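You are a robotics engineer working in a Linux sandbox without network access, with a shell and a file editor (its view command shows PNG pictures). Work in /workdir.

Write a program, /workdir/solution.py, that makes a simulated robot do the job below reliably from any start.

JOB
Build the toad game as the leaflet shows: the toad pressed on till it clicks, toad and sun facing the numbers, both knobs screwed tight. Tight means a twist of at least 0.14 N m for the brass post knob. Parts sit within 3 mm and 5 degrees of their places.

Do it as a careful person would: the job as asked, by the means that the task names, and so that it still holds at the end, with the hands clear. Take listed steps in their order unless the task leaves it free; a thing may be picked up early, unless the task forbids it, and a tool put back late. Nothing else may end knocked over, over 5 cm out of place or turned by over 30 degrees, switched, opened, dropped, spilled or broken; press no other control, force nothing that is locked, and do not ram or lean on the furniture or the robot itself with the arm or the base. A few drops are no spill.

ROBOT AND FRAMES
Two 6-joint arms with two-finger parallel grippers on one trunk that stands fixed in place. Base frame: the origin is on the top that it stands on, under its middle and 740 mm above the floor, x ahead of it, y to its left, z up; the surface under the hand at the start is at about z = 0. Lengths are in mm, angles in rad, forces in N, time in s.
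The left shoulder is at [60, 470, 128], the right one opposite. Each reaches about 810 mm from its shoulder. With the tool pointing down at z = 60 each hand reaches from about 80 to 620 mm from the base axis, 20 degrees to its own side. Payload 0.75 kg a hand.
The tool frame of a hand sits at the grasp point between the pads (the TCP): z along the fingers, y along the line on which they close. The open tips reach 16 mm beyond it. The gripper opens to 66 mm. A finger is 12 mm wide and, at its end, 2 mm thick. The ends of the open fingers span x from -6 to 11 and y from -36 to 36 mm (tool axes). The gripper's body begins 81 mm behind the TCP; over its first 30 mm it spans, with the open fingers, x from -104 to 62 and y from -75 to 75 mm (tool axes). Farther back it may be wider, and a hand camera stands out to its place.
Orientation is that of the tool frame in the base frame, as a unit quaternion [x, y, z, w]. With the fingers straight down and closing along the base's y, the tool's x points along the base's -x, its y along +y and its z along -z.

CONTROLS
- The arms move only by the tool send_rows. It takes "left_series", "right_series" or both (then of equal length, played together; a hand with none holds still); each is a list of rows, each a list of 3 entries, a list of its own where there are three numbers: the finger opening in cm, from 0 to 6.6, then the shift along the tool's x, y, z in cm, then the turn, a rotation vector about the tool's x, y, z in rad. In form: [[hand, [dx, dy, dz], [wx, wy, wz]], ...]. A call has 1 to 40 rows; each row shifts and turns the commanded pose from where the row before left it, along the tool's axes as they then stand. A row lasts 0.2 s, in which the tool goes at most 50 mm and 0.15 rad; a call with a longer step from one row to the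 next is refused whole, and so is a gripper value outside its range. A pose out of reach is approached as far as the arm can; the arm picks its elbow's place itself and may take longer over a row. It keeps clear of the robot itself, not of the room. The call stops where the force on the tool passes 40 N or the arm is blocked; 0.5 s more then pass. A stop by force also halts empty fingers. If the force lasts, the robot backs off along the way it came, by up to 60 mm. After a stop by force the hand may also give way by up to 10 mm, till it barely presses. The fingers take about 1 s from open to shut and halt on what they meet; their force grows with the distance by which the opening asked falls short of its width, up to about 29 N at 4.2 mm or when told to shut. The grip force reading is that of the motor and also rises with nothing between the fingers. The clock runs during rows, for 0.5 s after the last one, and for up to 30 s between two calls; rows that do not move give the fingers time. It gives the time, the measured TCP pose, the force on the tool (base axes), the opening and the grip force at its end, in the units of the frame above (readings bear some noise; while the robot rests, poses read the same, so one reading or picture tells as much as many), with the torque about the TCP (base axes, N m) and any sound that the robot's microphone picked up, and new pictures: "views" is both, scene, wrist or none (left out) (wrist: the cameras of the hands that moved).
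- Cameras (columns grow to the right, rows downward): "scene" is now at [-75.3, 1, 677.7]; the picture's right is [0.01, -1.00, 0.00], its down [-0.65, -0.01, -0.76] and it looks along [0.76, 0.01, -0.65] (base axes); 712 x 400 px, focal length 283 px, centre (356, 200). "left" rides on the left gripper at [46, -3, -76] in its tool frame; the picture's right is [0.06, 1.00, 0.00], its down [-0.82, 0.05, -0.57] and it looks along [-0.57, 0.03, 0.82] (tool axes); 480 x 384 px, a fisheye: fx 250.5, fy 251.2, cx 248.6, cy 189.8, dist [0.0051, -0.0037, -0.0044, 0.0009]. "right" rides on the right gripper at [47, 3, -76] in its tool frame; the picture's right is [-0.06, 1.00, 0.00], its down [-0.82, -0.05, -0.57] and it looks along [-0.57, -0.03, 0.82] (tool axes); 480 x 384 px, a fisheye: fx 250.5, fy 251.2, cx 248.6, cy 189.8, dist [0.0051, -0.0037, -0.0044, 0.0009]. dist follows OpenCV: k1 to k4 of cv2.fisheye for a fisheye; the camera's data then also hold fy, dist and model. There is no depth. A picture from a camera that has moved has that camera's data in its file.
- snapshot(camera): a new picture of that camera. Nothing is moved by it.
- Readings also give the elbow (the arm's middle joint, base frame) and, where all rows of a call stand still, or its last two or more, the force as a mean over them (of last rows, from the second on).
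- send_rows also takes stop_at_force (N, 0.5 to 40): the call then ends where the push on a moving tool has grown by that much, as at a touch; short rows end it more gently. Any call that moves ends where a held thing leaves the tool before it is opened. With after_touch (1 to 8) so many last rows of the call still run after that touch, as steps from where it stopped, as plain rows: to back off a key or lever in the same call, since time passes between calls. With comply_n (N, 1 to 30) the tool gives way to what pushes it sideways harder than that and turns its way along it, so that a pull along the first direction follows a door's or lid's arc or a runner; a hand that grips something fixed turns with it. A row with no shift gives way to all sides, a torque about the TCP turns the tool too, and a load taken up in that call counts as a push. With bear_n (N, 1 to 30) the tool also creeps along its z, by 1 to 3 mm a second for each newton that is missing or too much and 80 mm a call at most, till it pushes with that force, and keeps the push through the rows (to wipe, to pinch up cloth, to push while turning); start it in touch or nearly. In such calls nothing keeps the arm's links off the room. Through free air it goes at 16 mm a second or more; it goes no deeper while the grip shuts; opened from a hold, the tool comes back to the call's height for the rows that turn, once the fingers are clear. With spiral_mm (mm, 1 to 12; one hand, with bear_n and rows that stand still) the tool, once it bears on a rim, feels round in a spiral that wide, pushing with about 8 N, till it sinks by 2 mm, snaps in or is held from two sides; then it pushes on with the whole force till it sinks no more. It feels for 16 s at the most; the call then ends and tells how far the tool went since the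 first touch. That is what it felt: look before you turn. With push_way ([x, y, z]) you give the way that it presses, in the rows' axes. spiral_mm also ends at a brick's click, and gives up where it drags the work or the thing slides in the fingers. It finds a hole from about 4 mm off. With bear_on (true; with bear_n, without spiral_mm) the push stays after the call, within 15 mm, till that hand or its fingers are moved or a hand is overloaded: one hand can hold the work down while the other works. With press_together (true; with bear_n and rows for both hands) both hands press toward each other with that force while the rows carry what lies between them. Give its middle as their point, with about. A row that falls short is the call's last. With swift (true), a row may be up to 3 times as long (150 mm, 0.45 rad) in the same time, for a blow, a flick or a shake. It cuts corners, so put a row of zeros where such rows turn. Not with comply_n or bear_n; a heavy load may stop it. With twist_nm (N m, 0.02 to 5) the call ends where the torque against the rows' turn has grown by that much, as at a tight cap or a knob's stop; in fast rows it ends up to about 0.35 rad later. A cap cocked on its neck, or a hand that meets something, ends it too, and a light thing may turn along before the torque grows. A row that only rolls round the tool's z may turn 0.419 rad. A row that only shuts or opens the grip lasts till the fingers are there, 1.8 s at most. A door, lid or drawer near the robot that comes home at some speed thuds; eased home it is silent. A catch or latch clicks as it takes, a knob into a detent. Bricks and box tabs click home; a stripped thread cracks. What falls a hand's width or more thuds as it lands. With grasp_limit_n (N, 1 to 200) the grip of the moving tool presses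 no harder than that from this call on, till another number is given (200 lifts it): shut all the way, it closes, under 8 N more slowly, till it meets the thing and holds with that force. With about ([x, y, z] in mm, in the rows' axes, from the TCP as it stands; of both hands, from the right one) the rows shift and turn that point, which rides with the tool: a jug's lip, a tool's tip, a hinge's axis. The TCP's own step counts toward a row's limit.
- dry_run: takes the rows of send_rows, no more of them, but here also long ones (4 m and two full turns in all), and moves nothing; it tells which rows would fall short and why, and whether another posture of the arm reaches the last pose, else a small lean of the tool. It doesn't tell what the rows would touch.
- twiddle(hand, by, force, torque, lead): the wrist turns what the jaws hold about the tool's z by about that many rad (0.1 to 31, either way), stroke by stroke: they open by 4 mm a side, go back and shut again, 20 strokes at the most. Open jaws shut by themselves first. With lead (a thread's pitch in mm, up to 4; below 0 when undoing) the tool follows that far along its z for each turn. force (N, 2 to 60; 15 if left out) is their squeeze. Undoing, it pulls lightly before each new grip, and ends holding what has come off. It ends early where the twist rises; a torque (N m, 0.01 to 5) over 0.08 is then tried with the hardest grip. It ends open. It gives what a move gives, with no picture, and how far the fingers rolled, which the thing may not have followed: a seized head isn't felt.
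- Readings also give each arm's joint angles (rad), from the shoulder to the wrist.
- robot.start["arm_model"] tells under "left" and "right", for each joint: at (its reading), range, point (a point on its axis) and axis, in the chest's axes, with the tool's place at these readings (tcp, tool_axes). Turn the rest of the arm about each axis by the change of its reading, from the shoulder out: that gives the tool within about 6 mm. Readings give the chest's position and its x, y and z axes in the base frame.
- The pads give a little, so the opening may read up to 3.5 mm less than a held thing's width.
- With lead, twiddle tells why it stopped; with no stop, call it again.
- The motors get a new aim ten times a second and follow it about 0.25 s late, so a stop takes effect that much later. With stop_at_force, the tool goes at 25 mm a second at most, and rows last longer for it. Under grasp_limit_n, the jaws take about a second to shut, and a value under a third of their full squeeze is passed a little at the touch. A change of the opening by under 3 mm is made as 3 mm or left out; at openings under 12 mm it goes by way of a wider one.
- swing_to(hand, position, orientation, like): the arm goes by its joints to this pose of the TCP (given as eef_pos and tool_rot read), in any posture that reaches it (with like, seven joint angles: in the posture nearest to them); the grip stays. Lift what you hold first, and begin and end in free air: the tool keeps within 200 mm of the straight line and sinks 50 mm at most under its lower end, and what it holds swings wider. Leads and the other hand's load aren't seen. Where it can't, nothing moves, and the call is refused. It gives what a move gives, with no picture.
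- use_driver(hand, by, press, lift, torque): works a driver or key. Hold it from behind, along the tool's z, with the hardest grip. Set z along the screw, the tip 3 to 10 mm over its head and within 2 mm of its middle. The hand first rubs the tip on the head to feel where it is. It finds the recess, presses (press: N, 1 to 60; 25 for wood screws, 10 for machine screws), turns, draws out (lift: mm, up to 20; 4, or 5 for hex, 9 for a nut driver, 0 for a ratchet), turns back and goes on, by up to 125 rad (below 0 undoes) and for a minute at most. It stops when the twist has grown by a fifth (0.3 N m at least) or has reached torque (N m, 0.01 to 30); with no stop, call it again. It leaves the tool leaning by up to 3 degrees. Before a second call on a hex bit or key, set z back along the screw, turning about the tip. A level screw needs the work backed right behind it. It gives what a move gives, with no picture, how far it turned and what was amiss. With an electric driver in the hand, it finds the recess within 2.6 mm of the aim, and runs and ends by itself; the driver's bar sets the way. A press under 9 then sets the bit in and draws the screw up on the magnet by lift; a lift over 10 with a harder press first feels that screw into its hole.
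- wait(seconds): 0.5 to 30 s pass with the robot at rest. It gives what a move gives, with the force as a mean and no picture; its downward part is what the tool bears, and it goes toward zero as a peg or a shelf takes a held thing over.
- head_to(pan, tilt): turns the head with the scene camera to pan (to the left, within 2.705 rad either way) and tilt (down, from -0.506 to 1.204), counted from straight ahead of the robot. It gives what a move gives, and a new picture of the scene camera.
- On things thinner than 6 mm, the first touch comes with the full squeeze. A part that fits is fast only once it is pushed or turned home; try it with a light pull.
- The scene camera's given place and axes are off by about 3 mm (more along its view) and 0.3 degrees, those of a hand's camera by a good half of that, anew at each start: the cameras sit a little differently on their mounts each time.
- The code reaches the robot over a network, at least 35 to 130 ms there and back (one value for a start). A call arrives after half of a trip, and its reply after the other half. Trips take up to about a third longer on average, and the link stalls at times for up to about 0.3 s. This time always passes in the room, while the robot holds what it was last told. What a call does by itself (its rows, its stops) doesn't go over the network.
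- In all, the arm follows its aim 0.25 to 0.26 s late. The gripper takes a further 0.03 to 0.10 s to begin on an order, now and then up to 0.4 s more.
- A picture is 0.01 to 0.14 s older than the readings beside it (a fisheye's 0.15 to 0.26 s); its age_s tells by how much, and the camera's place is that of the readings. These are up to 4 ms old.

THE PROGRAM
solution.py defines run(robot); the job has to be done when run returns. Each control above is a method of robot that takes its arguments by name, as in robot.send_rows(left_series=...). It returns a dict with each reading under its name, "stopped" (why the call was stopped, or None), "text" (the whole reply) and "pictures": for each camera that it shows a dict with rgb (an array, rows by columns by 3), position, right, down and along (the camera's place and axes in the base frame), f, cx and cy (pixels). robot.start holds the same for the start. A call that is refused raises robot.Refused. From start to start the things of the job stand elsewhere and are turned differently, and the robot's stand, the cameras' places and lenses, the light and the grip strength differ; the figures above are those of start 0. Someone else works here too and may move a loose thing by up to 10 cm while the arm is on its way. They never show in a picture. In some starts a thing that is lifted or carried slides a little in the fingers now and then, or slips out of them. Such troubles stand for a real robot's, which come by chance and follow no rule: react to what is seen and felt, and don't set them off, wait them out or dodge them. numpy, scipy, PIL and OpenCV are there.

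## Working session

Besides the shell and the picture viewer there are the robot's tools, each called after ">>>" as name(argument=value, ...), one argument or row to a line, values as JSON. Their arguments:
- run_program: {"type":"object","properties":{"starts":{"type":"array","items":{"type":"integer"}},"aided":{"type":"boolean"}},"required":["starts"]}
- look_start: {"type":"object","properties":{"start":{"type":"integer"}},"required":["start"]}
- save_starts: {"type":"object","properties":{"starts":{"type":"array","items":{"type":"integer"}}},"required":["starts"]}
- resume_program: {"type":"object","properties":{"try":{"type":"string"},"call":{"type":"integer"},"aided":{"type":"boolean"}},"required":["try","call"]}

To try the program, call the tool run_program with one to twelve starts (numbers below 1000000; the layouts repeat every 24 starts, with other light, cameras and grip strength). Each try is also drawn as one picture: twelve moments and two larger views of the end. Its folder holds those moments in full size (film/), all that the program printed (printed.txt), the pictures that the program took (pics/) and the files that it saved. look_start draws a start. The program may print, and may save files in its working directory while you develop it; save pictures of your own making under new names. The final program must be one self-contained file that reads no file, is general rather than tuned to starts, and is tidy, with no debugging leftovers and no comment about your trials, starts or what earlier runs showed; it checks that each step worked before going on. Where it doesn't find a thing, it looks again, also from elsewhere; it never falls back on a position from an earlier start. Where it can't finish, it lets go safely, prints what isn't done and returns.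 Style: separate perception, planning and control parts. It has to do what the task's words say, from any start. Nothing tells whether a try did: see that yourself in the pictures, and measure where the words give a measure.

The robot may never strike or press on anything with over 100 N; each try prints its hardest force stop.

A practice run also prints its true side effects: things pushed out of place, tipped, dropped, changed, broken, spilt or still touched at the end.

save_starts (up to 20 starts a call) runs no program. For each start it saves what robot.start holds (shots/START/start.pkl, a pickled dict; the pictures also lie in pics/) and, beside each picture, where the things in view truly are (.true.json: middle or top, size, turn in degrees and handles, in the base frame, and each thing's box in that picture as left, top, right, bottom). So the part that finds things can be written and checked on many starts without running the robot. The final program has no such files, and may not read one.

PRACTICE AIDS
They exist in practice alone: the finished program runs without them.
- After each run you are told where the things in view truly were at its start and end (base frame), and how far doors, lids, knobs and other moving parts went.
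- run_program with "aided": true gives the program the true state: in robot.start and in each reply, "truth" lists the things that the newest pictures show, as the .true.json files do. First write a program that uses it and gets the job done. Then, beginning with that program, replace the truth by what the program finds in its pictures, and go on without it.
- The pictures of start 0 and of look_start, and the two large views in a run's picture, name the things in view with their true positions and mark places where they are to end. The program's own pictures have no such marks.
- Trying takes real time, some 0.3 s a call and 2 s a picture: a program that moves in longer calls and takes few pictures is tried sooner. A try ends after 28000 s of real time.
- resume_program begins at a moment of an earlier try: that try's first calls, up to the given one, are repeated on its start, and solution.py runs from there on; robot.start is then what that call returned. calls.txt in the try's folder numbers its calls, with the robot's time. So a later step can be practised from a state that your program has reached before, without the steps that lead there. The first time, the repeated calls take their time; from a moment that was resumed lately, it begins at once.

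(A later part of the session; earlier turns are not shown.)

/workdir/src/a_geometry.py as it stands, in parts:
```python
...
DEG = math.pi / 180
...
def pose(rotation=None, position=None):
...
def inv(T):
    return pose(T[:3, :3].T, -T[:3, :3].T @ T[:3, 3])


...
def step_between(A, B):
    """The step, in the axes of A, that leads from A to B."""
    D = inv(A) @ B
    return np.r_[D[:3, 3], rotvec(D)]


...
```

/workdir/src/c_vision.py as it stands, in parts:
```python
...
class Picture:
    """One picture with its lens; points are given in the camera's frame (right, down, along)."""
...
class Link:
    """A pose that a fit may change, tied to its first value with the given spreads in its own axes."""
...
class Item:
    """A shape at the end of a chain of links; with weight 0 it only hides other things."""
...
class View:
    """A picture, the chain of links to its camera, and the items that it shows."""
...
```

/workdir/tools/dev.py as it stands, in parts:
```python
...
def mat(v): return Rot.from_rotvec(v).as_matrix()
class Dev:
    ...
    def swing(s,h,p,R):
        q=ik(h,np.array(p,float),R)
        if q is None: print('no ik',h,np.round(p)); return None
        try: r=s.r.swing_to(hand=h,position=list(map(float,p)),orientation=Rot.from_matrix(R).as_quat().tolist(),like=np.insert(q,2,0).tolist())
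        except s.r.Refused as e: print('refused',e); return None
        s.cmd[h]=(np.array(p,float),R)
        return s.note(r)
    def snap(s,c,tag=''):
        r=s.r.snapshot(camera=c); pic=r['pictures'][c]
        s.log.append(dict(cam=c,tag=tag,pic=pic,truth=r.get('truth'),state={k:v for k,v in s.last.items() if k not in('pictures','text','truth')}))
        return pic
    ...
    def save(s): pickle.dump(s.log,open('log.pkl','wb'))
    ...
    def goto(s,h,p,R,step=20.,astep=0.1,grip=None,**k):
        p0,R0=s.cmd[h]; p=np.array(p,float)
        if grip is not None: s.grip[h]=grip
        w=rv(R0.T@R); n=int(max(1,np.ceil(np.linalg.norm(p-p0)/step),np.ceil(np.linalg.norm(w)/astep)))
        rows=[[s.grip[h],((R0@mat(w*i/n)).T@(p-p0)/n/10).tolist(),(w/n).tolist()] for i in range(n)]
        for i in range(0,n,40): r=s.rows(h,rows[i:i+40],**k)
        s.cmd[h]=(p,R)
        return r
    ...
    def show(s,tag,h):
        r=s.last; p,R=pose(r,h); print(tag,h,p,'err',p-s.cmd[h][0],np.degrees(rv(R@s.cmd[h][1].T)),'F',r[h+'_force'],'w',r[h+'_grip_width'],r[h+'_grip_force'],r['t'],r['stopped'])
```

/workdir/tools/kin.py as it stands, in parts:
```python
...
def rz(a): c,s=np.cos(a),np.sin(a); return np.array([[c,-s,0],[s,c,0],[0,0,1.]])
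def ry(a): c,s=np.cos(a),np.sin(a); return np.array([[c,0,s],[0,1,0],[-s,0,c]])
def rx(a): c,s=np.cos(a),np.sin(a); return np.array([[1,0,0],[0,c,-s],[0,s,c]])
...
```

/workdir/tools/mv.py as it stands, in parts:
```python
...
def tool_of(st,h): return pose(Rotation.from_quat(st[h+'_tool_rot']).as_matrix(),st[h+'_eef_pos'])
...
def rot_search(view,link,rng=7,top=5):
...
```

View /workdir/view/a.png

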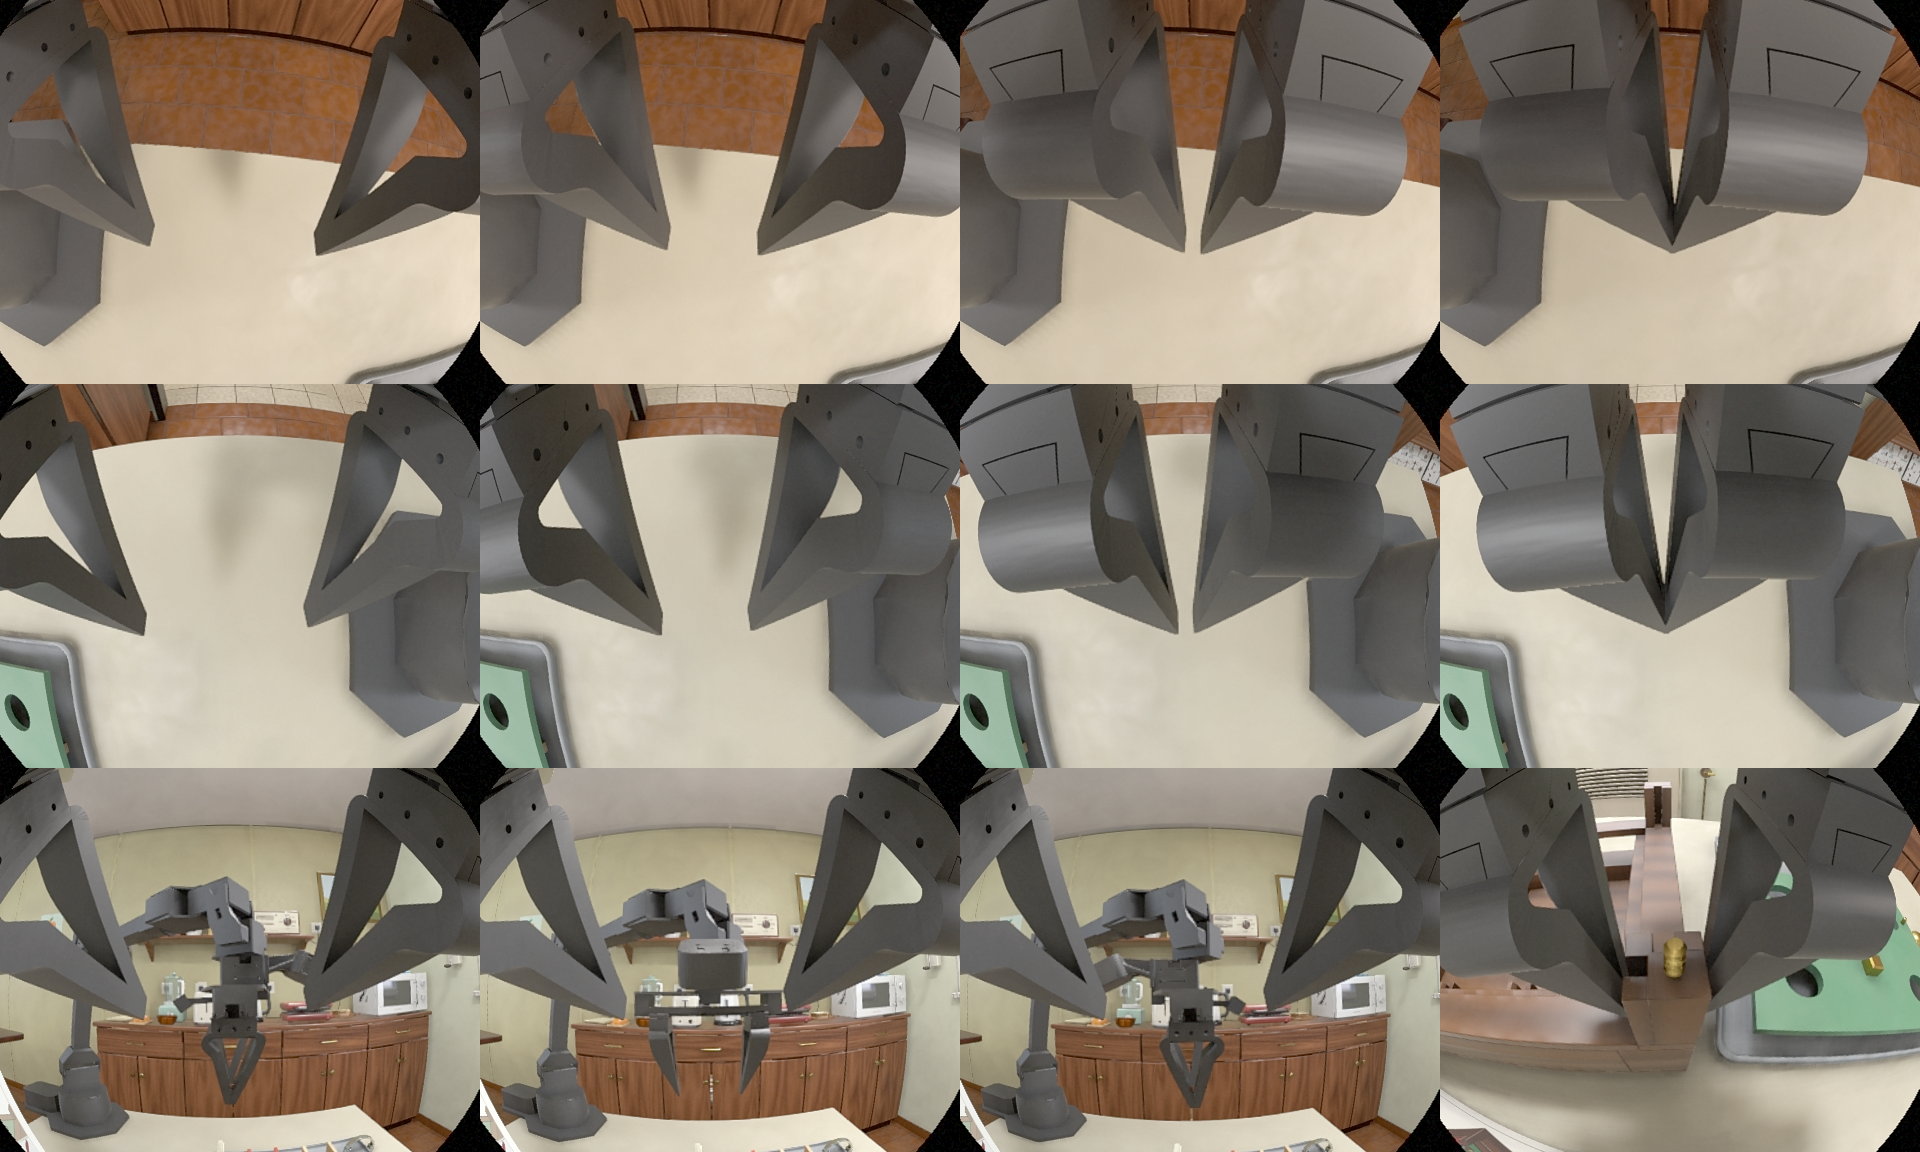

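```bash
cd /workdir && cat > tools/m6.py <<'E'
exec(open('/workdir/tools/mv.py').read())
sys.path.insert(0,'tools'); import kin
L=pickle.load(open('runs/005_start22/log.pkl','rb'))[1:]; Ts=pickle.load(open('view/cabposes.pkl','rb'))
L+=pickle.load(open('runs/006_start22/log.pkl','rb'))[:5]; Ts+=pickle.load(open('view/deckposes.pkl','rb'))[:5]
for l,T in zip(L,Ts):
    h=l['cam']; st=l['state']; tool=tool_of(st,h); pic=Picture(l['pic'])
    true=T@inv(pic.reported)@tool
    q=np.array(st[h+'_joint angles'])[[0,1,3,4,5,6]]; qt=kin.ik(h,true[:3,3],true[:3,:3],-0.2)
    print(h,q,'dq',(qt-q)/DEG if qt is not None else None,'dp',true[:3,3]-tool[:3,3],'cam',(inv(tool)@pic.reported)[:3,3])
E
python3 tools/m6.py
```

```text
left [ 0.98  0.5   0.83 -0.27  1.58 -1.  ] dq [ 0.44 -1.82  3.24  0.76 -3.64  3.72] dp [-4.5  -6.13  0.58] cam [ 46.    -2.58 -75.95]
left [0.86 0.54 0.9  0.33 1.34 1.36] dq [ 0.12 -2.21  3.87  0.74 -4.3   1.86] dp [-0.79 -2.08  2.63] cam [ 46.74  -3.15 -75.68]
left [ 0.99  0.57  0.93 -0.31  1.28 -1.53] dq [ 0.6  -1.09  1.71  0.5  -2.6   3.43] dp [-5.3  -7.63  2.36] cam [ 45.78  -2.73 -75.66]
left [0.81 0.77 0.71 0.45 1.43 1.46] dq [ 0.04 -3.22  6.26  1.12 -5.55  1.01] dp [-1.57 -2.28  1.28] cam [ 46.53  -3.29 -75.19]
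left [ 0.97  0.59  0.94 -0.16  1.7  -1.31] dq [ 0.56 -1.66  3.    1.04 -3.88  3.79] dp [-5.   -7.55 -2.42] cam [ 46.04  -2.56 -75.78]
left [ 0.87  0.65  0.87 -0.47  1.42 -0.98] dq [ 0.21 -1.66  3.02  1.04 -3.15  3.42] dp [-4.18 -5.35 -0.94] cam [ 45.71  -2.84 -75.83]
left [ 0.84  0.66  0.76 -0.17  1.54  0.62] dq [ 0.16 -2.34  4.32  0.63 -4.32  2.86] dp [-1.59 -3.43  0.07] cam [ 46.26  -3.55 -76.04]
left [0.76 0.81 0.57 0.18 1.45 1.08] dq [-0.03 -3.88  7.41  0.44 -5.86  1.65] dp [-0.83  0.05  1.67] cam [ 46.6   -3.42 -75.64]
left [ 0.91  0.76  0.67  0.07  1.61 -2.08] dq [ 0.49 -2.86  5.13  0.92 -4.93  2.86] dp [-5.4  -6.2   1.11] cam [ 46.2   -2.24 -75.29]
left [0.79 0.87 0.44 0.12 1.74 2.32] dq [ 0.08 -7.   13.56  0.8  -9.11  1.62] dp [-5.48 -0.61 -0.68] cam [ 47.08  -2.87 -75.42]
left [ 0.86  0.86  0.43  0.2   1.57 -0.6 ] dq [ 0.21 -3.92  7.5   0.69 -6.18  2.1 ] dp [-1.93 -4.97  2.93] cam [ 45.93  -3.44 -75.52]
left [ 0.62  0.74  0.69  0.4   1.88 -1.9 ] dq [ 0.3  -3.37  6.13  0.85 -5.29  1.62] dp [-4.16 -5.38 -0.59] cam [ 46.17  -2.39 -75.45]
right [ 0.73  0.4   0.95  0.03  1.76 -0.5 ] dq [ 0.33  0.68 -0.82 -1.12 -0.11  0.55] dp [ 3.86  1.58 -1.67] cam [ 45.95   2.99 -75.85]
right [0.87 0.63 0.67 0.01 1.88 0.27] dq [ 0.31 -0.77  1.78 -1.   -1.63  0.09] dp [ 1.26  0.27 -2.55] cam [ 46.33   3.27 -75.63]
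right [ 0.78  0.73  0.56 -0.02  1.9  -0.65] dq [ 0.55 -0.31  1.1  -1.24 -1.56  0.77] dp [ 1.87  2.38 -3.28] cam [ 46.24   2.16 -76.27]
right [0.74 0.79 0.61 0.32 1.84 0.71] dq [ 0.47 -1.15  2.43 -1.53 -1.94 -0.32] dp [ 0.17 -0.   -3.38] cam [ 46.58   3.23 -75.76]
right [ 0.84  0.29  1.4  -0.16  1.52 -1.41] dq [ 0.55  0.56 -0.44 -1.15 -0.68  0.91] dp [ 3.    4.46 -1.41] cam [ 45.87   2.89 -75.71]
right [ 0.57  0.64  0.79  0.    1.7  -0.2 ] dq [ 0.33 -0.68  1.72 -1.39 -1.97  0.18] dp [ 2.23 -0.61 -2.78] cam [ 46.37   3.57 -75.6 ]
right [ 0.7   0.39  1.24 -0.14  1.33  0.52] dq [ 0.17  0.31 -0.07 -0.79 -0.65 -0.19] dp [ 2.99  1.29 -1.77] cam [ 46.77   3.2  -75.53]
right [ 0.73  0.71  0.7  -0.05  1.65  0.34] dq [ 0.21 -0.75  1.88 -1.02 -1.84  0.23] dp [ 1.62 -0.15 -2.87] cam [ 46.38   3.71 -75.7 ]
right [ 0.81  0.54  1.02  0.01  1.62 -1.87] dq [ 0.69  0.19  0.31 -0.99 -1.32  0.7 ] dp [ 1.28  4.   -3.32] cam [ 45.98   2.32 -76.03]
right [0.65 0.52 1.1  0.13 1.47 2.15] dq [ 0.58 -0.76  1.8  -0.9  -1.76  0.46] dp [-1.89  1.51 -3.37] cam [ 47.13   2.47 -75.75]
right [ 0.73  0.46  1.12  0.25  1.31 -0.79] dq [ 0.38  0.42 -0.16 -0.98 -0.82  0.31] dp [ 2.58  2.38 -3.1 ] cam [ 46.2    3.12 -75.79]
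right [ 0.46  0.47  1.12  0.35  1.78 -2.12] dq [ 0.8   0.19  0.01 -1.21 -1.28  0.82] dp [ 2.17  3.6  -4.2 ] cam [ 46.05   2.44 -75.93]
right [0.28 0.36 1.19 0.06 1.83 0.23] dq [ 0.35 -0.44  0.76 -1.23 -0.68  0.53] dp [ 0.24 -1.97 -1.33] cam [ 46.25   3.2  -75.69]
right [ 0.32  0.2   1.69 -0.02  1.22  0.27] dq [ 0.32 -0.28  0.47 -1.31 -0.79  0.74] dp [ 1.2  -1.42 -0.73] cam [ 46.76   3.07 -75.65]
right [ 0.12  0.35  1.55  0.18  1.23 -1.46] dq [ 0.39  0.02  0.28 -1.27 -1.09  0.72] dp [ 1.84 -0.32 -2.01] cam [ 45.31   2.78 -75.91]
right [ 0.42  0.36  1.53 -0.18  1.23  1.31] dq [ 0.34 -0.74  1.25 -1.04 -1.01  0.82] dp [-0.83 -1.05 -0.51] cam [ 47.31   3.08 -75.75]
right [0.23 0.81 0.84 0.1  1.92 0.19] dq [ 0.43 -0.9   1.89 -1.65 -1.69  0.76] dp [-0.29 -2.36 -2.96] cam [ 46.43   2.88 -75.93]
```

```bash
cd /workdir && cat > tools/m7.py <<'E'
exec(open('/workdir/tools/mv.py').read())
sys.path.insert(0,'tools'); import kin
L=pickle.load(open('runs/005_start22/log.pkl','rb'))[1:]; Ts=pickle.load(open('view/cabposes.pkl','rb'))
L+=pickle.load(open('runs/006_start22/log.pkl','rb'))[:5]; Ts+=pickle.load(open('view/deckposes.pkl','rb'))[:5]
def F(h,q): p,R=kin.fk(h,q); return pose(R,p)
def pts(h,q):
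    s=kin.SG[h]; R1=kin.rz(s*q[0])@kin.ry(q[1]); e=R1@[60,0,300]; R2=R1@kin.ry(q[2]); w=e+R2[:,2]*300; R=R2@kin.rz(s*q[3])@kin.ry(q[4])
    return 0.8*e[2]*.6+0.9*(e[2]+w[2])/2+0.9*(w[2]+R[2,2]*90)
for H in ('left','right'):
    A=[];B=[]
    for l,T in zip(L,Ts):
        h=l['cam']
        if h!=H: continue
        st=l['state']; tool=tool_of(st,h); pic=Picture(l['pic']); M=inv(tool)@pic.reported
        q=np.array(st[h+'_joint angles'])[[0,1,3,4,5,6]]
        J=np.array([step_between(F(h,q)@M,F(h,q+1e-4*e)@M)/1e-4 for e in np.eye(6)]).T
        tau=np.array([-(pts(h,q+1e-4*e)-pts(h,q))/1e-4*9.81e-3 for e in np.eye(6)])
        A.append(np.c_[J,(J*tau)[:,1:5],np.eye(6)]); B.append(step_between(pic.reported,T))
    A=np.array(A);B=np.array(B); W=np.array([1,1,1,200,200,200.])
    for name,prior in [('offsets',np.r_[[.05]*6,[1e-9]*4,[1.5]*3,[.003]*3]),('sag',np.r_[[.05]*6,[.02]*4,[1.5]*3,[.003]*3])]:
        X=(A*W[:,None]).reshape(-1,A.shape[2]); y=(B*W).ravel()
        x=np.linalg.solve(X.T@X+np.diag(1/prior**2),X.T@y); r=B-A@x
        print(H,name,x[:6]/DEG,x[6:10]/DEG,x[10:13],x[13:]/DEG,'res',r[:,:3].std(0),r[:,3:].std(0)/DEG)
    print(np.c_[r[:,:3],r[:,3:]/DEG][:6])
E
python3 tools/m7.py
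```

```text
left offsets [ 0.24 -2.35  3.75  0.8  -3.56  2.7 ] [ 0. -0.  0.  0.] [1.32 0.39 3.73] [-0.06  0.   -0.03] res [2.16 2.01 1.4 ] [0.27 0.44 0.48]
left sag [ 0.23 -3.51  5.68  0.86 -3.58  2.68] [ 0.12 -0.49  1.12  0.73] [ 1.38 -0.04  4.34] [ 0.03  0.01 -0.02] res [2.06 1.83 1.19] [0.36 0.41 0.42]
[[-1.57  1.21  0.23  0.12  0.47 -0.51]
 [-1.65  0.1   0.34 -0.02 -0.6   0.17]
 [ 1.89  1.37  0.05  0.51  0.16 -0.36]
 [ 1.3   0.3   0.28  0.38 -0.82  0.29]
 [ 0.8   2.25  1.09 -0.2   0.51 -0.5 ]
 [-2.19 -0.23 -0.5   0.38  0.18 -0.75]]
right offsets [ 0.55 -0.09  0.27 -1.13 -0.8   0.54] [ 0.  0.  0. -0.] [-2.22 -0.74  1.35] [ 0.05 -0.08 -0.02] res [0.66 0.86 0.9 ] [0.19 0.2  0.2 ]
right sag [ 0.54 -0.48 -0.56 -1.1  -0.78  0.54] [ 0.04  0.21  0.51 -0.24] [-2.25 -0.82  1.53] [ 0.05 -0.09 -0.03] res [0.69 0.79 0.75] [0.2  0.21 0.2 ]
[[-0.55  1.43  0.26  0.36  0.05  0.31]
 [-0.21 -0.5  -0.02 -0.04  0.31 -0.23]
 [ 1.18 -0.34  0.86 -0.01 -0.08  0.08]
 [-0.43 -0.05 -0.8  -0.34  0.38 -0.35]
 [-0.93  1.19  0.37  0.08 -0.08  0.24]
 [-0.28 -1.5  -0.26 -0.35 -0.09 -0.36]]
```

```bash
cd /workdir; cat > solution.py <<'E'
import sys; sys.path.insert(0,'/workdir/tools')
from dev import *
def run(robot):
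    t0=time.time()
    D=Dev(robot); DOWN=ry(np.pi); h='left'
    D.swing('right',[330,-470,300],DOWN)
    D.swing(h,[400,200,260],DOWN)
    R=rx(-0.45)@rz(-np.pi/2)@DOWN; p=np.array([440,40,170.])
    D.swing(h,p,R); D.snap(h)
    for d in ([5,0,0],[10,0,0],[5,0,0],[0,0,0],[0,5,0],[0,10,0],[0,5,0],[0,0,0],[0,0,6],[0,0,12],[0,0,6],[0,0,0]):
        D.goto(h,p+d,R); D.show(str(d),h); D.snap(h)
    for d in ([0,0,1.5],[0,0,3],[0,0,1.5],[0,0,0],[1.5,0,0],[3,0,0],[1.5,0,0],[0,0,0],[0,1.5,0],[0,3,0],[0,1.5,0],[0,0,0]):
        D.goto(h,p,R@mat(np.radians(d))); D.show(str(d),h); D.snap(h)
    print(t0,time.time()-t0)
    D.save()
E
```

```text
(no output)
```

>>> run_program(
  starts=[22,46,70],
)

```text
start 22: the program ran to its end; ended at 27 s after 52 calls; force stops 0; side effects: none; picture: runs/008_start22/film.png
truly, at the start (base frame, mm): toad game cabinet middle [449.0, -47.0, 59.0], turned 100.0 degrees; cream sun board middle [398.0, 255.0, 58.0], turned 90.0 degrees; red side board middle [444.0, 255.0, 32.0], turned 90.0 degrees; red side board middle [490.0, 255.0, 32.0], turned 90.0 degrees; pale divider middle [536.0, 255.0, 28.0], turned 90.0 degrees; pale divider middle [582.0, 255.0, 28.0], turned 90.0 degrees; green deck middle [470.0, -345.0, 40.0], turned 90.0 degrees; yellow paddle wheel middle [636.0, -339.0, 16.0], turned 155.0 degrees; chrome bridge middle [635.0, 195.0, 23.0], turned 90.0 degrees; chrome bridge middle [656.0, 340.0, 22.0], turned 176.0 degrees; brass toad middle [619.0, -263.0, 34.0], turned 90.0 degrees; brass post knob middle [519.0, -500.0, 9.0], turned 62.0 degrees; brass post knob middle [631.0, -398.0, 14.0], turned 178.0 degrees; toad game leaflet middle [200.0, -68.0, 133.0], turned 89.0 degrees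; grey parts tray middle [520.0, 255.0, 10.0], turned 90.0 degrees; grey parts tray middle [520.0, -345.0, 12.0], turned 90.0 degrees
truly, at the end (base frame, mm): toad game cabinet middle [449.0, -47.0, 59.0], turned 100.0 degrees; cream sun board middle [398.0, 255.0, 58.0], turned 90.0 degrees; red side board middle [444.0, 255.0, 32.0], turned 90.0 degrees; red side board middle [490.0, 255.0, 32.0], turned 90.0 degrees; pale divider middle [536.0, 255.0, 28.0], turned 90.0 degrees; pale divider middle [582.0, 255.0, 28.0], turned 90.0 degrees; green deck middle [470.0, -345.0, 40.0], turned 90.0 degrees; yellow paddle wheel middle [636.0, -339.0, 16.0], turned 155.0 degrees; chrome bridge middle [635.0, 195.0, 23.0], turned 90.0 degrees; chrome bridge middle [656.0, 340.0, 22.0], turned 176.0 degrees; brass toad middle [619.0, -263.0, 34.0], turned 90.0 degrees; brass post knob middle [519.0, -500.0, 9.0], turned 62.0 degrees; brass post knob middle [631.0, -398.0, 14.0], turned 178.0 degrees; toad game leaflet middle [200.0, -68.0, 133.0], turned 89.0 degrees; grey parts tray middle [520.0, 255.0, 10.0], turned 90.0 degrees; grey parts tray middle [520.0, -345.0, 12.0], turned 90.0 degrees
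t [441.7  40.9 148.6] err [  1.7   0.9 -21.4] [ 1.78  1.48 -0.09] F [9.4, -8.1, 1.4] w 66.0 0.0 8.3 None
[0, 5, 0] left [439.5  43.9 148.2] err [ -0.5  -1.1 -21.8] [ 1.88  1.54 -0.19] F [9.1, -8.0, 1.7] w 66.0 0.0 9.2 None
[0, 10, 0] left [439.4  49.4 149.1] err [ -0.6  -0.6 -20.9] [ 1.78  1.48 -0.09] F [9.5, -8.2, 1.1] w 66.0 0.1 10.1 None
[0, 5, 0] left [439.5  48.5 150.6] err [ -0.5   3.5 -19.4] [1.62 1.51 0.07] F [-2.8, 0.9, -2.2] w 66.0 0.0 11.0 None
[0, 0, 0] left [438.3  42.5 158.3] err [ -1.7   2.5 -11.7] [ 1.05  0.9  -0.04] F [-6.0, 6.2, -2.2] w 66.0 0.0 12.0 None
[0, 0, 6] left [438.8  42.1 164.9] err [ -1.2   2.1 -11.1] [ 0.87  0.89 -0.12] F [-6.9, 6.1, -3.2] w 66.0 0.0 12.9 None
[0, 0, 12] left [438.9  42.3 170.1] err [ -1.1   2.3 -11.9] [ 1.05  0.9  -0.04] F [-5.8, 5.2, -2.8] w 66.0 0.1 13.8 None
[0, 0, 6] left [439.6  41.8 167.3] err [-0.4  1.8 -8.7] [0.78 0.67 0.01] F [2.8, -0.7, 3.1] w 66.0 0.1 14.7 None
[0, 0, 0] left [440.3  41.9 163.3] err [ 0.3  1.9 -6.7] [ 0.8   0.49 -0.03] F [2.3, -2.4, 2.4] w 66.0 0.1 15.7 None
[0, 0, 1.5] left [440.2  42.  162.7] err [ 0.2  2.  -7.3] [0.78 0.78 0.49] F [-3.6, 4.2, 0.3] w 66.0 0.1 16.5 None
[0, 0, 3] left [440.3  42.  161.9] err [ 0.3  2.  -8.1] [0.89 0.68 0.44] F [-0.4, 0.8, 0.8] w 66.0 0.1 17.4 None
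[0, 0, 1.5] left [440.   41.5 162. ] err [ 0.   1.5 -8. ] [ 0.8   0.49 -0.02] F [-4.3, 3.6, -1.4] w 66.0 0.0 18.3 None
[0, 0, 0] left [439.9  41.1 162. ] err [-0.1  1.1 -8. ] [ 0.7   0.52 -0.28] F [1.5, -1.1, 1.7] w 66.0 0.1 19.2 None
[1.5, 0, 0] left [437.1  41.  160.2] err [-2.9  1.  -9.8] [ 1.21  0.54 -0.13] F [-8.3, 6.9, -1.9] w 66.0 0.1 20.2 None
[3, 0, 0] left [437.3  41.3 160.3] err [-2.7  1.3 -9.7] [1.29 0.49 0.04] F [-8.5, 7.3, -2.3] w 66.0 0.1 21.1 None
[1.5, 0, 0] left [440.3  40.8 157.2] err [  0.3   0.8 -12.8] [ 1.2  1.2 -0.2] F [6.0, -5.2, 2.3] w 66.0 0.0 22.0 None
[0, 0, 0] left [441.2  41.3 148.1] err [  1.2   1.3 -21.9] [ 1.53  1.85 -0.26] F [9.1, -8.1, 1.7] w 66.0 0.1 23.2 None
[0, 1.5, 0] left [439.5  42.1 148.4] err [ -0.5   2.1 -21.6] [1.52 1.64 0.31] F [-2.0, 1.7, -3.3] w 66.0 0.1 24.1 None
[0, 3, 0] left [439.8  43.2 158.9] err [ -0.2   3.2 -11.1] [ 0.77  0.99 -0.03] F [-6.4, 7.1, -2.4] w 66.0 0.1 25.0 None
[0, 1.5, 0] left [439.4  39.9 157.4] err [ -0.6  -0.1 -12.6] [ 1.27  0.97 -0.13] F [5.8, -4.7, 2.0] w 66.0 0.1 26.0 None
[0, 0, 0] left [439.7  39.8 148. ] err [ -0.3  -0.2 -22. ] [ 1.94  1.44 -0.25] F [9.2, -8.4, 1.5] w 66.0 0.2 26.9 None
1798486867.2023914 52.433748960494995

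start 46: the program ran to its end; ended at 24 s after 52 calls; force stops 0; side effects: none; picture: runs/008_start46/film.png
truly, at the start (base frame, mm): toad game cabinet middle [449.0, -47.0, 59.0], turned 100.0 degrees; cream sun board middle [398.0, 255.0, 58.0], turned 90.0 degrees; red side board middle [444.0, 255.0, 32.0], turned 90.0 degrees; red side board middle [490.0, 255.0, 32.0], turned 90.0 degrees; pale divider middle [536.0, 255.0, 28.0], turned 90.0 degrees; pale divider middle [582.0, 255.0, 28.0], turned 90.0 degrees; green deck middle [470.0, -345.0, 40.0], turned 90.0 degrees; yellow paddle wheel middle [636.0, -339.0, 16.0], turned 155.0 degrees; chrome bridge middle [635.0, 195.0, 23.0], turned 90.0 degrees; chrome bridge middle [655.0, 340.0, 22.0], turned 176.0 degrees; brass toad middle [619.0, -263.0, 34.0], turned 90.0 degrees; brass post knob middle [519.0, -500.0, 9.0], turned 62.0 degrees; brass post knob middle [631.0, -398.0, 14.0], turned 178.0 degrees; toad game leaflet middle [200.0, -68.0, 133.0], turned 89.0 degrees; grey parts tray middle [520.0, 255.0, 10.0], turned 90.0 degrees; grey parts tray middle [520.0, -345.0, 12.0], turned 90.0 degrees
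truly, at the end (base frame, mm): toad game cabinet middle [449.0, -47.0, 59.0], turned 100.0 degrees; cream sun board middle [398.0, 255.0, 58.0], turned 90.0 degrees; red side board middle [444.0, 255.0, 32.0], turned 90.0 degrees; red side board middle [490.0, 255.0, 32.0], turned 90.0 degrees; pale divider middle [536.0, 255.0, 28.0], turned 90.0 degrees; pale divider middle [582.0, 255.0, 28.0], turned 90.0 degrees; green deck middle [470.0, -345.0, 40.0], turned 90.0 degrees; yellow paddle wheel middle [636.0, -339.0, 16.0], turned 155.0 degrees; chrome bridge middle [635.0, 195.0, 23.0], turned 90.0 degrees; chrome bridge middle [655.0, 340.0, 22.0], turned 176.0 degrees; brass toad middle [619.0, -263.0, 34.0], turned 90.0 degrees; brass post knob middle [519.0, -500.0, 9.0], turned 62.0 degrees; brass post knob middle [631.0, -398.0, 14.0], turned 178.0 degrees; toad game leaflet middle [200.0, -68.0, 133.0], turned 89.0 degrees; grey parts tray middle [520.0, 255.0, 10.0], turned 90.0 degrees; grey parts tray middle [520.0, -345.0, 12.0], turned 90.0 degrees
0] left [442.   41.4 150.2] err [  2.    1.4 -19.8] [1.96 1.53 0.15] F [9.8, -8.0, 2.4] w 66.1 0.0 7.9 None
[0, 5, 0] left [439.2  43.9 148.6] err [ -0.8  -1.1 -21.4] [ 2.11  1.65 -0.05] F [9.3, -9.6, 0.7] w 66.1 0.1 8.7 None
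[0, 10, 0] left [439.4  49.3 149.2] err [ -0.6  -0.7 -20.8] [2.1  1.67 0.03] F [9.2, -7.9, 1.0] w 66.1 0.0 9.5 None
[0, 5, 0] left [439.2  48.  150.2] err [ -0.8   3.  -19.8] [1.96 1.69 0.11] F [-2.4, 2.8, -3.2] w 66.1 0.0 10.3 None
[0, 0, 0] left [439.7  42.6 159.5] err [ -0.3   2.6 -10.5] [1.21 0.94 0.12] F [-7.2, 5.2, -2.3] w 66.1 0.0 11.1 None
[0, 0, 6] left [438.6  42.9 162.8] err [ -1.4   2.9 -13.2] [ 1.29  0.95 -0.22] F [-5.5, 5.3, -2.7] w 66.1 0.0 11.9 None
[0, 0, 12] left [438.9  42.2 169.3] err [ -1.1   2.2 -12.7] [ 1.03  1.05 -0.16] F [-5.7, 6.1, -2.4] w 66.1 0.2 12.7 None
[0, 0, 6] left [440.   41.3 169.2] err [ 0.   1.3 -6.8] [ 0.8   0.65 -0.07] F [3.2, -3.0, 2.4] w 66.1 0.1 13.5 None
[0, 0, 0] left [440.2  41.5 163. ] err [ 0.2  1.5 -7. ] [ 0.72  0.57 -0.05] F [2.3, -1.5, 2.2] w 66.1 0.1 14.3 None
[0, 0, 1.5] left [440.3  41.5 161.3] err [ 0.3  1.5 -8.7] [0.78 0.78 0.49] F [1.4, -1.6, 2.0] w 66.1 0.0 15.2 None
[0, 0, 3] left [440.1  41.1 161.3] err [ 0.1  1.1 -8.7] [0.63 0.52 0.06] F [0.8, -1.6, 1.3] w 66.1 0.0 15.9 None
[0, 0, 1.5] left [439.7  41.7 161. ] err [-0.3  1.7 -9. ] [ 0.88  0.73 -0.08] F [2.0, -0.9, 2.0] w 66.1 0.1 17.0 None
[0, 0, 0] left [440.   41.3 160.9] err [ 0.   1.3 -9.1] [ 0.8   0.42 -0.35] F [-1.2, 1.1, 0.7] w 66.1 0.1 17.8 None
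[1.5, 0, 0] left [437.4  41.1 160. ] err [ -2.6   1.1 -10. ] [ 1.21  0.74 -0.01] F [-7.9, 6.6, -4.0] w 66.1 0.1 18.6 None
[3, 0, 0] left [437.1  41.  160.4] err [-2.9  1.  -9.6] [ 1.2   0.71 -0.09] F [-7.8, 6.5, -2.8] w 66.1 0.0 19.4 None
[1.5, 0, 0] left [439.9  41.  153.5] err [ -0.1   1.  -16.5] [ 1.12  1.47 -0.09] F [7.0, -6.0, 1.4] w 66.1 0.1 20.2 None
[0, 0, 0] left [441.7  41.1 148.5] err [  1.7   1.1 -21.5] [ 1.53  1.89 -0.1 ] F [8.6, -8.5, 2.1] w 66.1 0.0 21.0 None
[0, 1.5, 0] left [440.   43.2 149.5] err [  0.    3.2 -20.5] [1.52 1.77 0.12] F [-2.4, 2.0, -2.6] w 66.1 0.0 21.8 None
[0, 3, 0] left [439.7  43.5 158.3] err [ -0.3   3.5 -11.7] [0.93 1.21 0.25] F [-6.4, 6.8, -3.4] w 66.1 0.0 22.6 None
[0, 1.5, 0] left [440.4  40.7 154.8] err [  0.4   0.7 -15.2] [1.44 0.86 0.15] F [6.4, -6.2, 1.7] w 66.1 0.0 23.5 None
[0, 0, 0] left [440.1  40.2 149.3] err [  0.1   0.2 -20.7] [ 1.96  1.65 -0.05] F [8.9, -7.5, 2.6] w 66.1 0.0 24.3 None
1798486867.3262134 48.88360905647278

start 70: the program ran to its end; ended at 28 s after 52 calls; force stops 0; side effects: none; picture: runs/008_start70/film.png
truly, at the start (base frame, mm): toad game cabinet middle [449.0, -47.0, 59.0], turned 100.0 degrees; cream sun board middle [398.0, 255.0, 58.0], turned 90.0 degrees; red side board middle [444.0, 255.0, 32.0], turned 90.0 degrees; red side board middle [490.0, 255.0, 32.0], turned 90.0 degrees; pale divider middle [536.0, 255.0, 28.0], turned 90.0 degrees; pale divider middle [582.0, 255.0, 28.0], turned 90.0 degrees; green deck middle [470.0, -345.0, 40.0], turned 90.0 degrees; yellow paddle wheel middle [636.0, -339.0, 16.0], turned 155.0 degrees; chrome bridge middle [635.0, 195.0, 23.0], turned 90.0 degrees; chrome bridge middle [656.0, 340.0, 22.0], turned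 176.0 degrees; brass toad middle [619.0, -263.0, 34.0], turned 90.0 degrees; brass post knob middle [519.0, -500.0, 9.0], turned 62.0 degrees; brass post knob middle [631.0, -398.0, 14.0], turned 178.0 degrees; toad game leaflet middle [200.0, -68.0, 133.0], turned 89.0 degrees; grey parts tray middle [520.0, -345.0, 12.0], turned 90.0 degrees
truly, at the end (base frame, mm): toad game cabinet middle [449.0, -47.0, 59.0], turned 100.0 degrees; cream sun board middle [398.0, 255.0, 58.0], turned 90.0 degrees; red side board middle [444.0, 255.0, 32.0], turned 90.0 degrees; red side board middle [490.0, 255.0, 32.0], turned 90.0 degrees; pale divider middle [536.0, 255.0, 28.0], turned 90.0 degrees; pale divider middle [582.0, 255.0, 28.0], turned 90.0 degrees; green deck middle [470.0, -345.0, 40.0], turned 90.0 degrees; yellow paddle wheel middle [636.0, -339.0, 16.0], turned 155.0 degrees; chrome bridge middle [635.0, 195.0, 23.0], turned 90.0 degrees; chrome bridge middle [656.0, 340.0, 22.0], turned 176.0 degrees; brass toad middle [619.0, -263.0, 34.0], turned 90.0 degrees; brass post knob middle [519.0, -500.0, 9.0], turned 62.0 degrees; brass post knob middle [631.0, -398.0, 14.0], turned 178.0 degrees; toad game leaflet middle [200.0, -68.0, 133.0], turned 89.0 degrees; grey parts tray middle [520.0, 255.0, 10.0], turned 90.0 degrees; grey parts tray middle [520.0, -345.0, 12.0], turned 90.0 degrees
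None
[0, 0, 0] left [441.9  41.5 147. ] err [  1.9   1.5 -23. ] [ 1.86  1.71 -0.14] F [9.8, -8.8, 1.8] w 66.0 0.0 9.7 None
[0, 5, 0] left [439.7  44.6 146.6] err [ -0.3  -0.4 -23.4] [ 1.88  1.69 -0.22] F [8.2, -8.5, 2.4] w 66.0 0.0 10.6 None
[0, 10, 0] left [439.3  50.2 148. ] err [ -0.7   0.2 -22. ] [ 1.88  1.73 -0.06] F [9.7, -7.4, 2.3] w 66.0 0.1 11.6 None
[0, 5, 0] left [439.5  48.8 150.2] err [ -0.5   3.8 -19.8] [1.7  1.63 0.21] F [-3.2, 2.4, -2.6] w 66.0 0.0 12.4 None
[0, 0, 0] left [439.2  42.7 160.5] err [-0.8  2.7 -9.5] [0.87 0.92 0.04] F [-7.7, 6.6, -2.4] w 66.0 0.1 13.3 None
[0, 0, 6] left [438.9  43.2 164.3] err [ -1.1   3.2 -11.7] [1.13 1.18 0.06] F [-5.9, 5.4, -2.9] w 66.0 0.1 14.3 None
[0, 0, 12] left [439.6  42.7 171.1] err [ -0.4   2.7 -10.9] [0.95 1.04 0.18] F [-6.0, 7.3, -2.6] w 66.0 0.0 15.3 None
[0, 0, 6] left [440.6  41.9 169.9] err [ 0.6  1.9 -6.1] [0.7  0.63 0.19] F [2.1, -2.4, 1.9] w 66.0 0.0 16.2 None
[0, 0, 0] left [441.2  42.  165.3] err [ 1.2  2.  -4.7] [0.7  0.47 0.23] F [1.8, -0.9, 3.1] w 66.0 0.1 17.1 None
[0, 0, 1.5] left [441.3  41.7 163.6] err [ 1.3  1.7 -6.4] [0.8  0.69 0.1 ] F [-2.5, 2.2, 0.7] w 66.0 0.0 18.0 None
[0, 0, 3] left [440.9  42.  162.8] err [ 0.9  2.  -7.2] [0.89 0.64 0.28] F [0.7, -0.6, 1.5] w 66.0 0.1 18.9 None
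[0, 0, 1.5] left [440.9  41.  162.7] err [ 0.9  1.  -7.3] [ 0.63  0.44 -0.26] F [0.2, -0.6, 2.0] w 66.0 0.0 19.8 None
[0, 0, 0] left [441.   41.5 162.3] err [ 1.   1.5 -7.7] [ 0.8   0.65 -0.07] F [-3.5, 4.0, -0.2] w 66.0 0.1 20.6 None
[1.5, 0, 0] left [437.1  41.  160.3] err [-2.9  1.  -9.7] [0.86 0.58 0.03] F [-7.7, 6.9, -2.2] w 66.0 0.1 21.6 None
[3, 0, 0] left [438.   40.9 160.5] err [-2.   0.9 -9.5] [1.04 0.75 0.07] F [-8.0, 6.7, -2.1] w 66.0 0.1 22.4 None
[1.5, 0, 0] left [440.7  40.3 156.6] err [  0.7   0.3 -13.4] [ 0.86  1.37 -0.15] F [5.9, -4.8, 2.4] w 66.0 0.1 23.3 None
[0, 0, 0] left [441.3  40.6 147.8] err [  1.3   0.6 -22.2] [ 1.45  1.97 -0.12] F [9.2, -7.6, 1.6] w 66.0 0.0 24.2 None
[0, 1.5, 0] left [440.   41.9 149.7] err [  0.    1.9 -20.3] [ 1.52  1.57 -0.01] F [-2.4, 2.2, -4.0] w 66.0 0.0 25.1 None
[0, 3, 0] left [440.4  43.4 157.3] err [  0.4   3.4 -12.7] [0.94 1.03 0.21] F [-6.4, 5.9, -3.9] w 66.0 0.1 26.0 None
[0, 1.5, 0] left [439.4  40.2 156.5] err [ -0.6   0.2 -13.5] [1.44 1.18 0.08] F [5.6, -5.7, 2.8] w 66.0 0.0 26.9 None
[0, 0, 0] left [439.4  39.4 147.9] err [ -0.6  -0.6 -22.1] [ 2.02  1.56 -0.11] F [9.0, -8.5, 1.4] w 66.0 0.1 27.9 None
1798486867.8730252 52.20347809791565
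```

```bash
cd /workdir; tail -qn1 runs/00[89]*/printed.txt runs/010*/printed.txt; cat > tools/m8.py <<'E'
exec(open('/workdir/tools/m2.py').read().split("pics=[")[0])
sys.path.insert(0,'tools'); import kin
masks={h:cv2.dilate(m,np.ones((9,9),np.uint8)) for h,m in pickle.load(open('view/masks22.pkl','rb')).items()}
for d in sorted(glob.glob('runs/*/log.pkl'))[-3:]:
    L=pickle.load(open(d,'rb')); corr=None; print(d); prev=None
    for k,l in enumerate(L):
        pic=Picture(l['pic']); st=l['state']; tool=tool_of(st,'left')
        if corr is None: M=inv(tool)@pic.reported
        v=View(pic,[Link(tool@M,30,10)],[Item(sh,[C])],masks['left'])
        if corr is None: rot_search(v,v.chain[0])
        else: v.chain[0].T=tool@corr@M; fit([v],(3,2,1.2,0.8,0.7))
        c=inv(tool)@v.T@inv(M)
        if corr is None: corr=c; print(step_between(np.eye(4),c)*[1,1,1,57,57,57],v.chain[0].covariance.diagonal()**.5*[1,1,1,57,57,57]); t0=tool
        e=step_between(corr,c); m=step_between(t0,tool)
        if d==sorted(glob.glob('runs/*/log.pkl'))[-3] or k%3==0: print(k,'read',t0[:3,:3]@m[:3],m[3:]/DEG,' true-read',t0[:3,:3]@e[:3],e[3:]/DEG)
E
python3 tools/m8.py
```

```text
1798486867.2023914 52.433748960494995
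1798486867.3262134 48.88360905647278
1798486867.8730252 52.20347809791565
runs/008_start22/log.pkl
[-5.67 -2.09 -0.72 -1.51 -2.24 -2.74] [0.62 0.25 0.14 0.07 0.12 0.11]
0 read [0. 0. 0.] [0. 0. 0.]  true-read [0. 0. 0.] [0. 0. 0.]
1 read [ 3.3 -2.9 -0.4] [-0.23 -0.33  0.47]  true-read [ 0.16 -0.25 -0.13] [ 0.01 -0.01  0.12]
2 read [ 8.6 -3.3 -0.8] [-0.15 -0.25  0.45]  true-read [ 0.3  -0.26  0.15] [ 0.01 -0.03  0.08]
3 read [ 7.8 -2.5 -4.9] [0.03 0.   0.16]  true-read [ 0.54 -0.32  0.48] [-0.03 -0.07  0.19]
4 read [  2.9  -3.3 -11.8] [0.52 0.5  0.13]  true-read [ 1.16  0.02 -0.12] [ 0.03 -0.08  0.05]
5 read [  0.7  -0.3 -12.2] [0.62 0.59 0.19]  true-read [ 0.3  -0.68 -0.14] [ 0.04 -0.11  0.13]
6 read [  0.6   5.2 -11.3] [0.52 0.5  0.13]  true-read [ 0.5  -0.69 -0.36] [ 0.1  -0.02  0.14]
7 read [ 0.7  4.3 -9.8] [ 0.49  0.34 -0.03]  true-read [ 0.57  0.14 -0.59] [ 0.06  0.02 -0.02]
8 read [-0.5 -1.7 -2.1] [-0.01 -0.24  0.34]  true-read [ 0.38  0.   -0.38] [ 0.02 -0.11  0.01]
9 read [-0.  -2.1  4.5] [ 0.01 -0.41  0.42]  true-read [ 0.2  -0.09 -0.31] [-0.06 -0.05  0.07]
10 read [ 0.1 -1.9  9.7] [-0.01 -0.24  0.34]  true-read [-0.05 -0.09 -0.53] [ 0.04 -0.17  0.06]
11 read [ 0.8 -2.4  6.9] [-0.24 -0.51  0.39]  true-read [ 0.29 -0.18  0.22] [ 0.02 -0.01  0.11]
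12 read [ 1.5 -2.3  2.9] [-0.39 -0.49  0.5 ]  true-read [ 0.28 -0.5   0.8 ] [-0.12 -0.16  0.14]
13 read [ 1.4 -2.2  2.3] [-0.36 -0.5   1.41]  true-read [ 0.29 -0.46  0.02] [-0.17 -0.04  0.02]
14 read [ 1.5 -2.2  1.5] [-0.43 -0.39  3.  ]  true-read [ 0.48 -0.37  0.09] [-0.11  0.02  0.06]
15 read [ 1.2 -2.7  1.6] [-0.39 -0.48  2.  ]  true-read [ 0.33 -0.2   0.02] [-0.04 -0.04  0.2 ]
16 read [ 1.1 -3.1  1.6] [-0.25 -0.59  0.72]  true-read [ 0.22 -0.23  0.13] [-0.03 -0.13  0.07]
17 read [-1.7 -3.2 -0.2] [ 1.2  -0.07  0.57]  true-read [ 0.11 -0.1  -0.25] [-0.11 -0.07  0.17]
18 read [-1.5 -2.9 -0.1] [2.58 0.02 0.43]  true-read [ 0.2  -0.27 -0.5 ] [ 0.04 -0.04  0.17]
19 read [ 1.5 -3.4 -3.2] [ 1.82 -0.08  0.35]  true-read [ 0.15 -0.27  0.32] [ 0.02 -0.11  0.14]
20 read [  2.4  -2.9 -12.3] [0.94 0.24 0.13]  true-read [ 0.55 -0.4  -0.2 ] [ 0.06 -0.02  0.09]
21 read [  0.7  -2.1 -12. ] [ 0.51  1.73 -0.29]  true-read [ 0.27 -0.32 -0.34] [ 0.04 -0.15  0.03]
22 read [ 1.  -1.  -1.5] [0.05 2.48 0.3 ]  true-read [ 0.23 -0.27 -0.33] [ 0.08 -0.15  0.04]
23 read [ 0.6 -4.3 -3. ] [0.08 1.48 0.38]  true-read [ 0.53 -0.43  1.25] [ 0.1  -0.07  0.09]
24 read [  0.9  -4.4 -12.4] [0.56 0.66 0.29]  true-read [ 0.09 -0.58  0.02] [-0.07  0.01  0.24]
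runs/008_start46/log.pkl
[-6.76 -5.24 -2.98 -1.52 -2.1  -2.88] [0.5  0.2  0.11 0.05 0.1  0.09]
0 read [0. 0. 0.] [0. 0. 0.]  true-read [0. 0. 0.] [0. 0. 0.]
3 read [ 7.2 -2.3 -2.2] [ 0.13 -0.06  0.22]  true-read [ 1.05 -1.66  1.02] [-0.22 -0.26  0.2 ]
6 read [  0.2   4.9 -10.7] [0.76 0.58 0.08]  true-read [ 0.62 -2.64 -0.34] [-0.07 -0.22  0.29]
9 read [-0.6 -1.5  2.9] [ 0.22 -0.23  0.62]  true-read [ 1.04 -1.52 -0.7 ] [-0.09 -0.28  0.11]
12 read [ 1.  -2.9  3.1] [-0.19 -0.81  0.63]  true-read [ 1.04 -1.72  2.41] [-0.17 -0.18  0.24]
15 read [ 0.5 -2.7  1.1] [-0.05 -0.64  2.09]  true-read [ 0.46 -1.17 -0.28] [-0.1  -0.03  0.42]
18 read [-2.1 -3.4  0.5] [ 2.95 -0.31  0.61]  true-read [ 0.58 -1.82 -1.25] [-0.48 -0.22  0.2 ]
21 read [  0.8  -1.2 -10.4] [ 0.82  1.5  -0.02]  true-read [ 1.36 -1.78 -1.17] [-0.13 -0.5   0.2 ]
24 read [  0.9  -4.2 -10.6] [0.78 0.44 0.16]  true-read [ 0.11 -2.03  0.29] [-0.14 -0.15  0.3 ]
runs/008_start70/log.pkl
[-6.21 -2.07  0.83 -1.61 -2.36 -2.57] [0.46 0.22 0.11 0.05 0.09 0.08]
0 read [0. 0. 0.] [0. 0. 0.]  true-read [0. 0. 0.] [0. 0. 0.]
3 read [ 7.2 -2.3 -5.2] [0.17 0.18 0.04]  true-read [ 0.79 -0.58  0.8 ] [-0.13 -0.31  0.14]
6 read [  0.1   5.4 -12.2] [ 0.74  0.59 -0.  ]  true-read [-0.03 -1.49  0.14] [ 0.   -0.17  0.17]
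9 read [-0.3 -1.6  4.1] [ 0.19 -0.16  0.13]  true-read [ 0.13 -0.28 -0.66] [-0.08 -0.17  0.05]
12 read [ 2.  -2.8  5.1] [-0.52 -0.59  0.28]  true-read [ 0.1  -0.49  0.74] [-0.05 -0.15  0.12]
15 read [ 1.7 -3.8  2.5] [-0.34 -0.65  2.24]  true-read [ 0.63 -0.2   0.28] [-0.13 -0.08  0.06]
18 read [-1.2 -3.9  0.3] [ 2.8  -0.24  0.31]  true-read [-0.07 -0.55 -0.1 ] [-0.35 -0.15  0.19]
21 read [  0.8  -2.9 -10.5] [0.58 1.74 0.02]  true-read [ 0.33 -0.12 -0.27] [-0.04 -0.25 -0.06]
24 read [  0.2  -5.4 -12.3] [0.6  0.73 0.11]  true-read [ 0.37 -0.67  0.38] [ 0.02 -0.08  0.06]tail: cannot open 'runs/010*/printed.txt' for reading: No such file or directory
```

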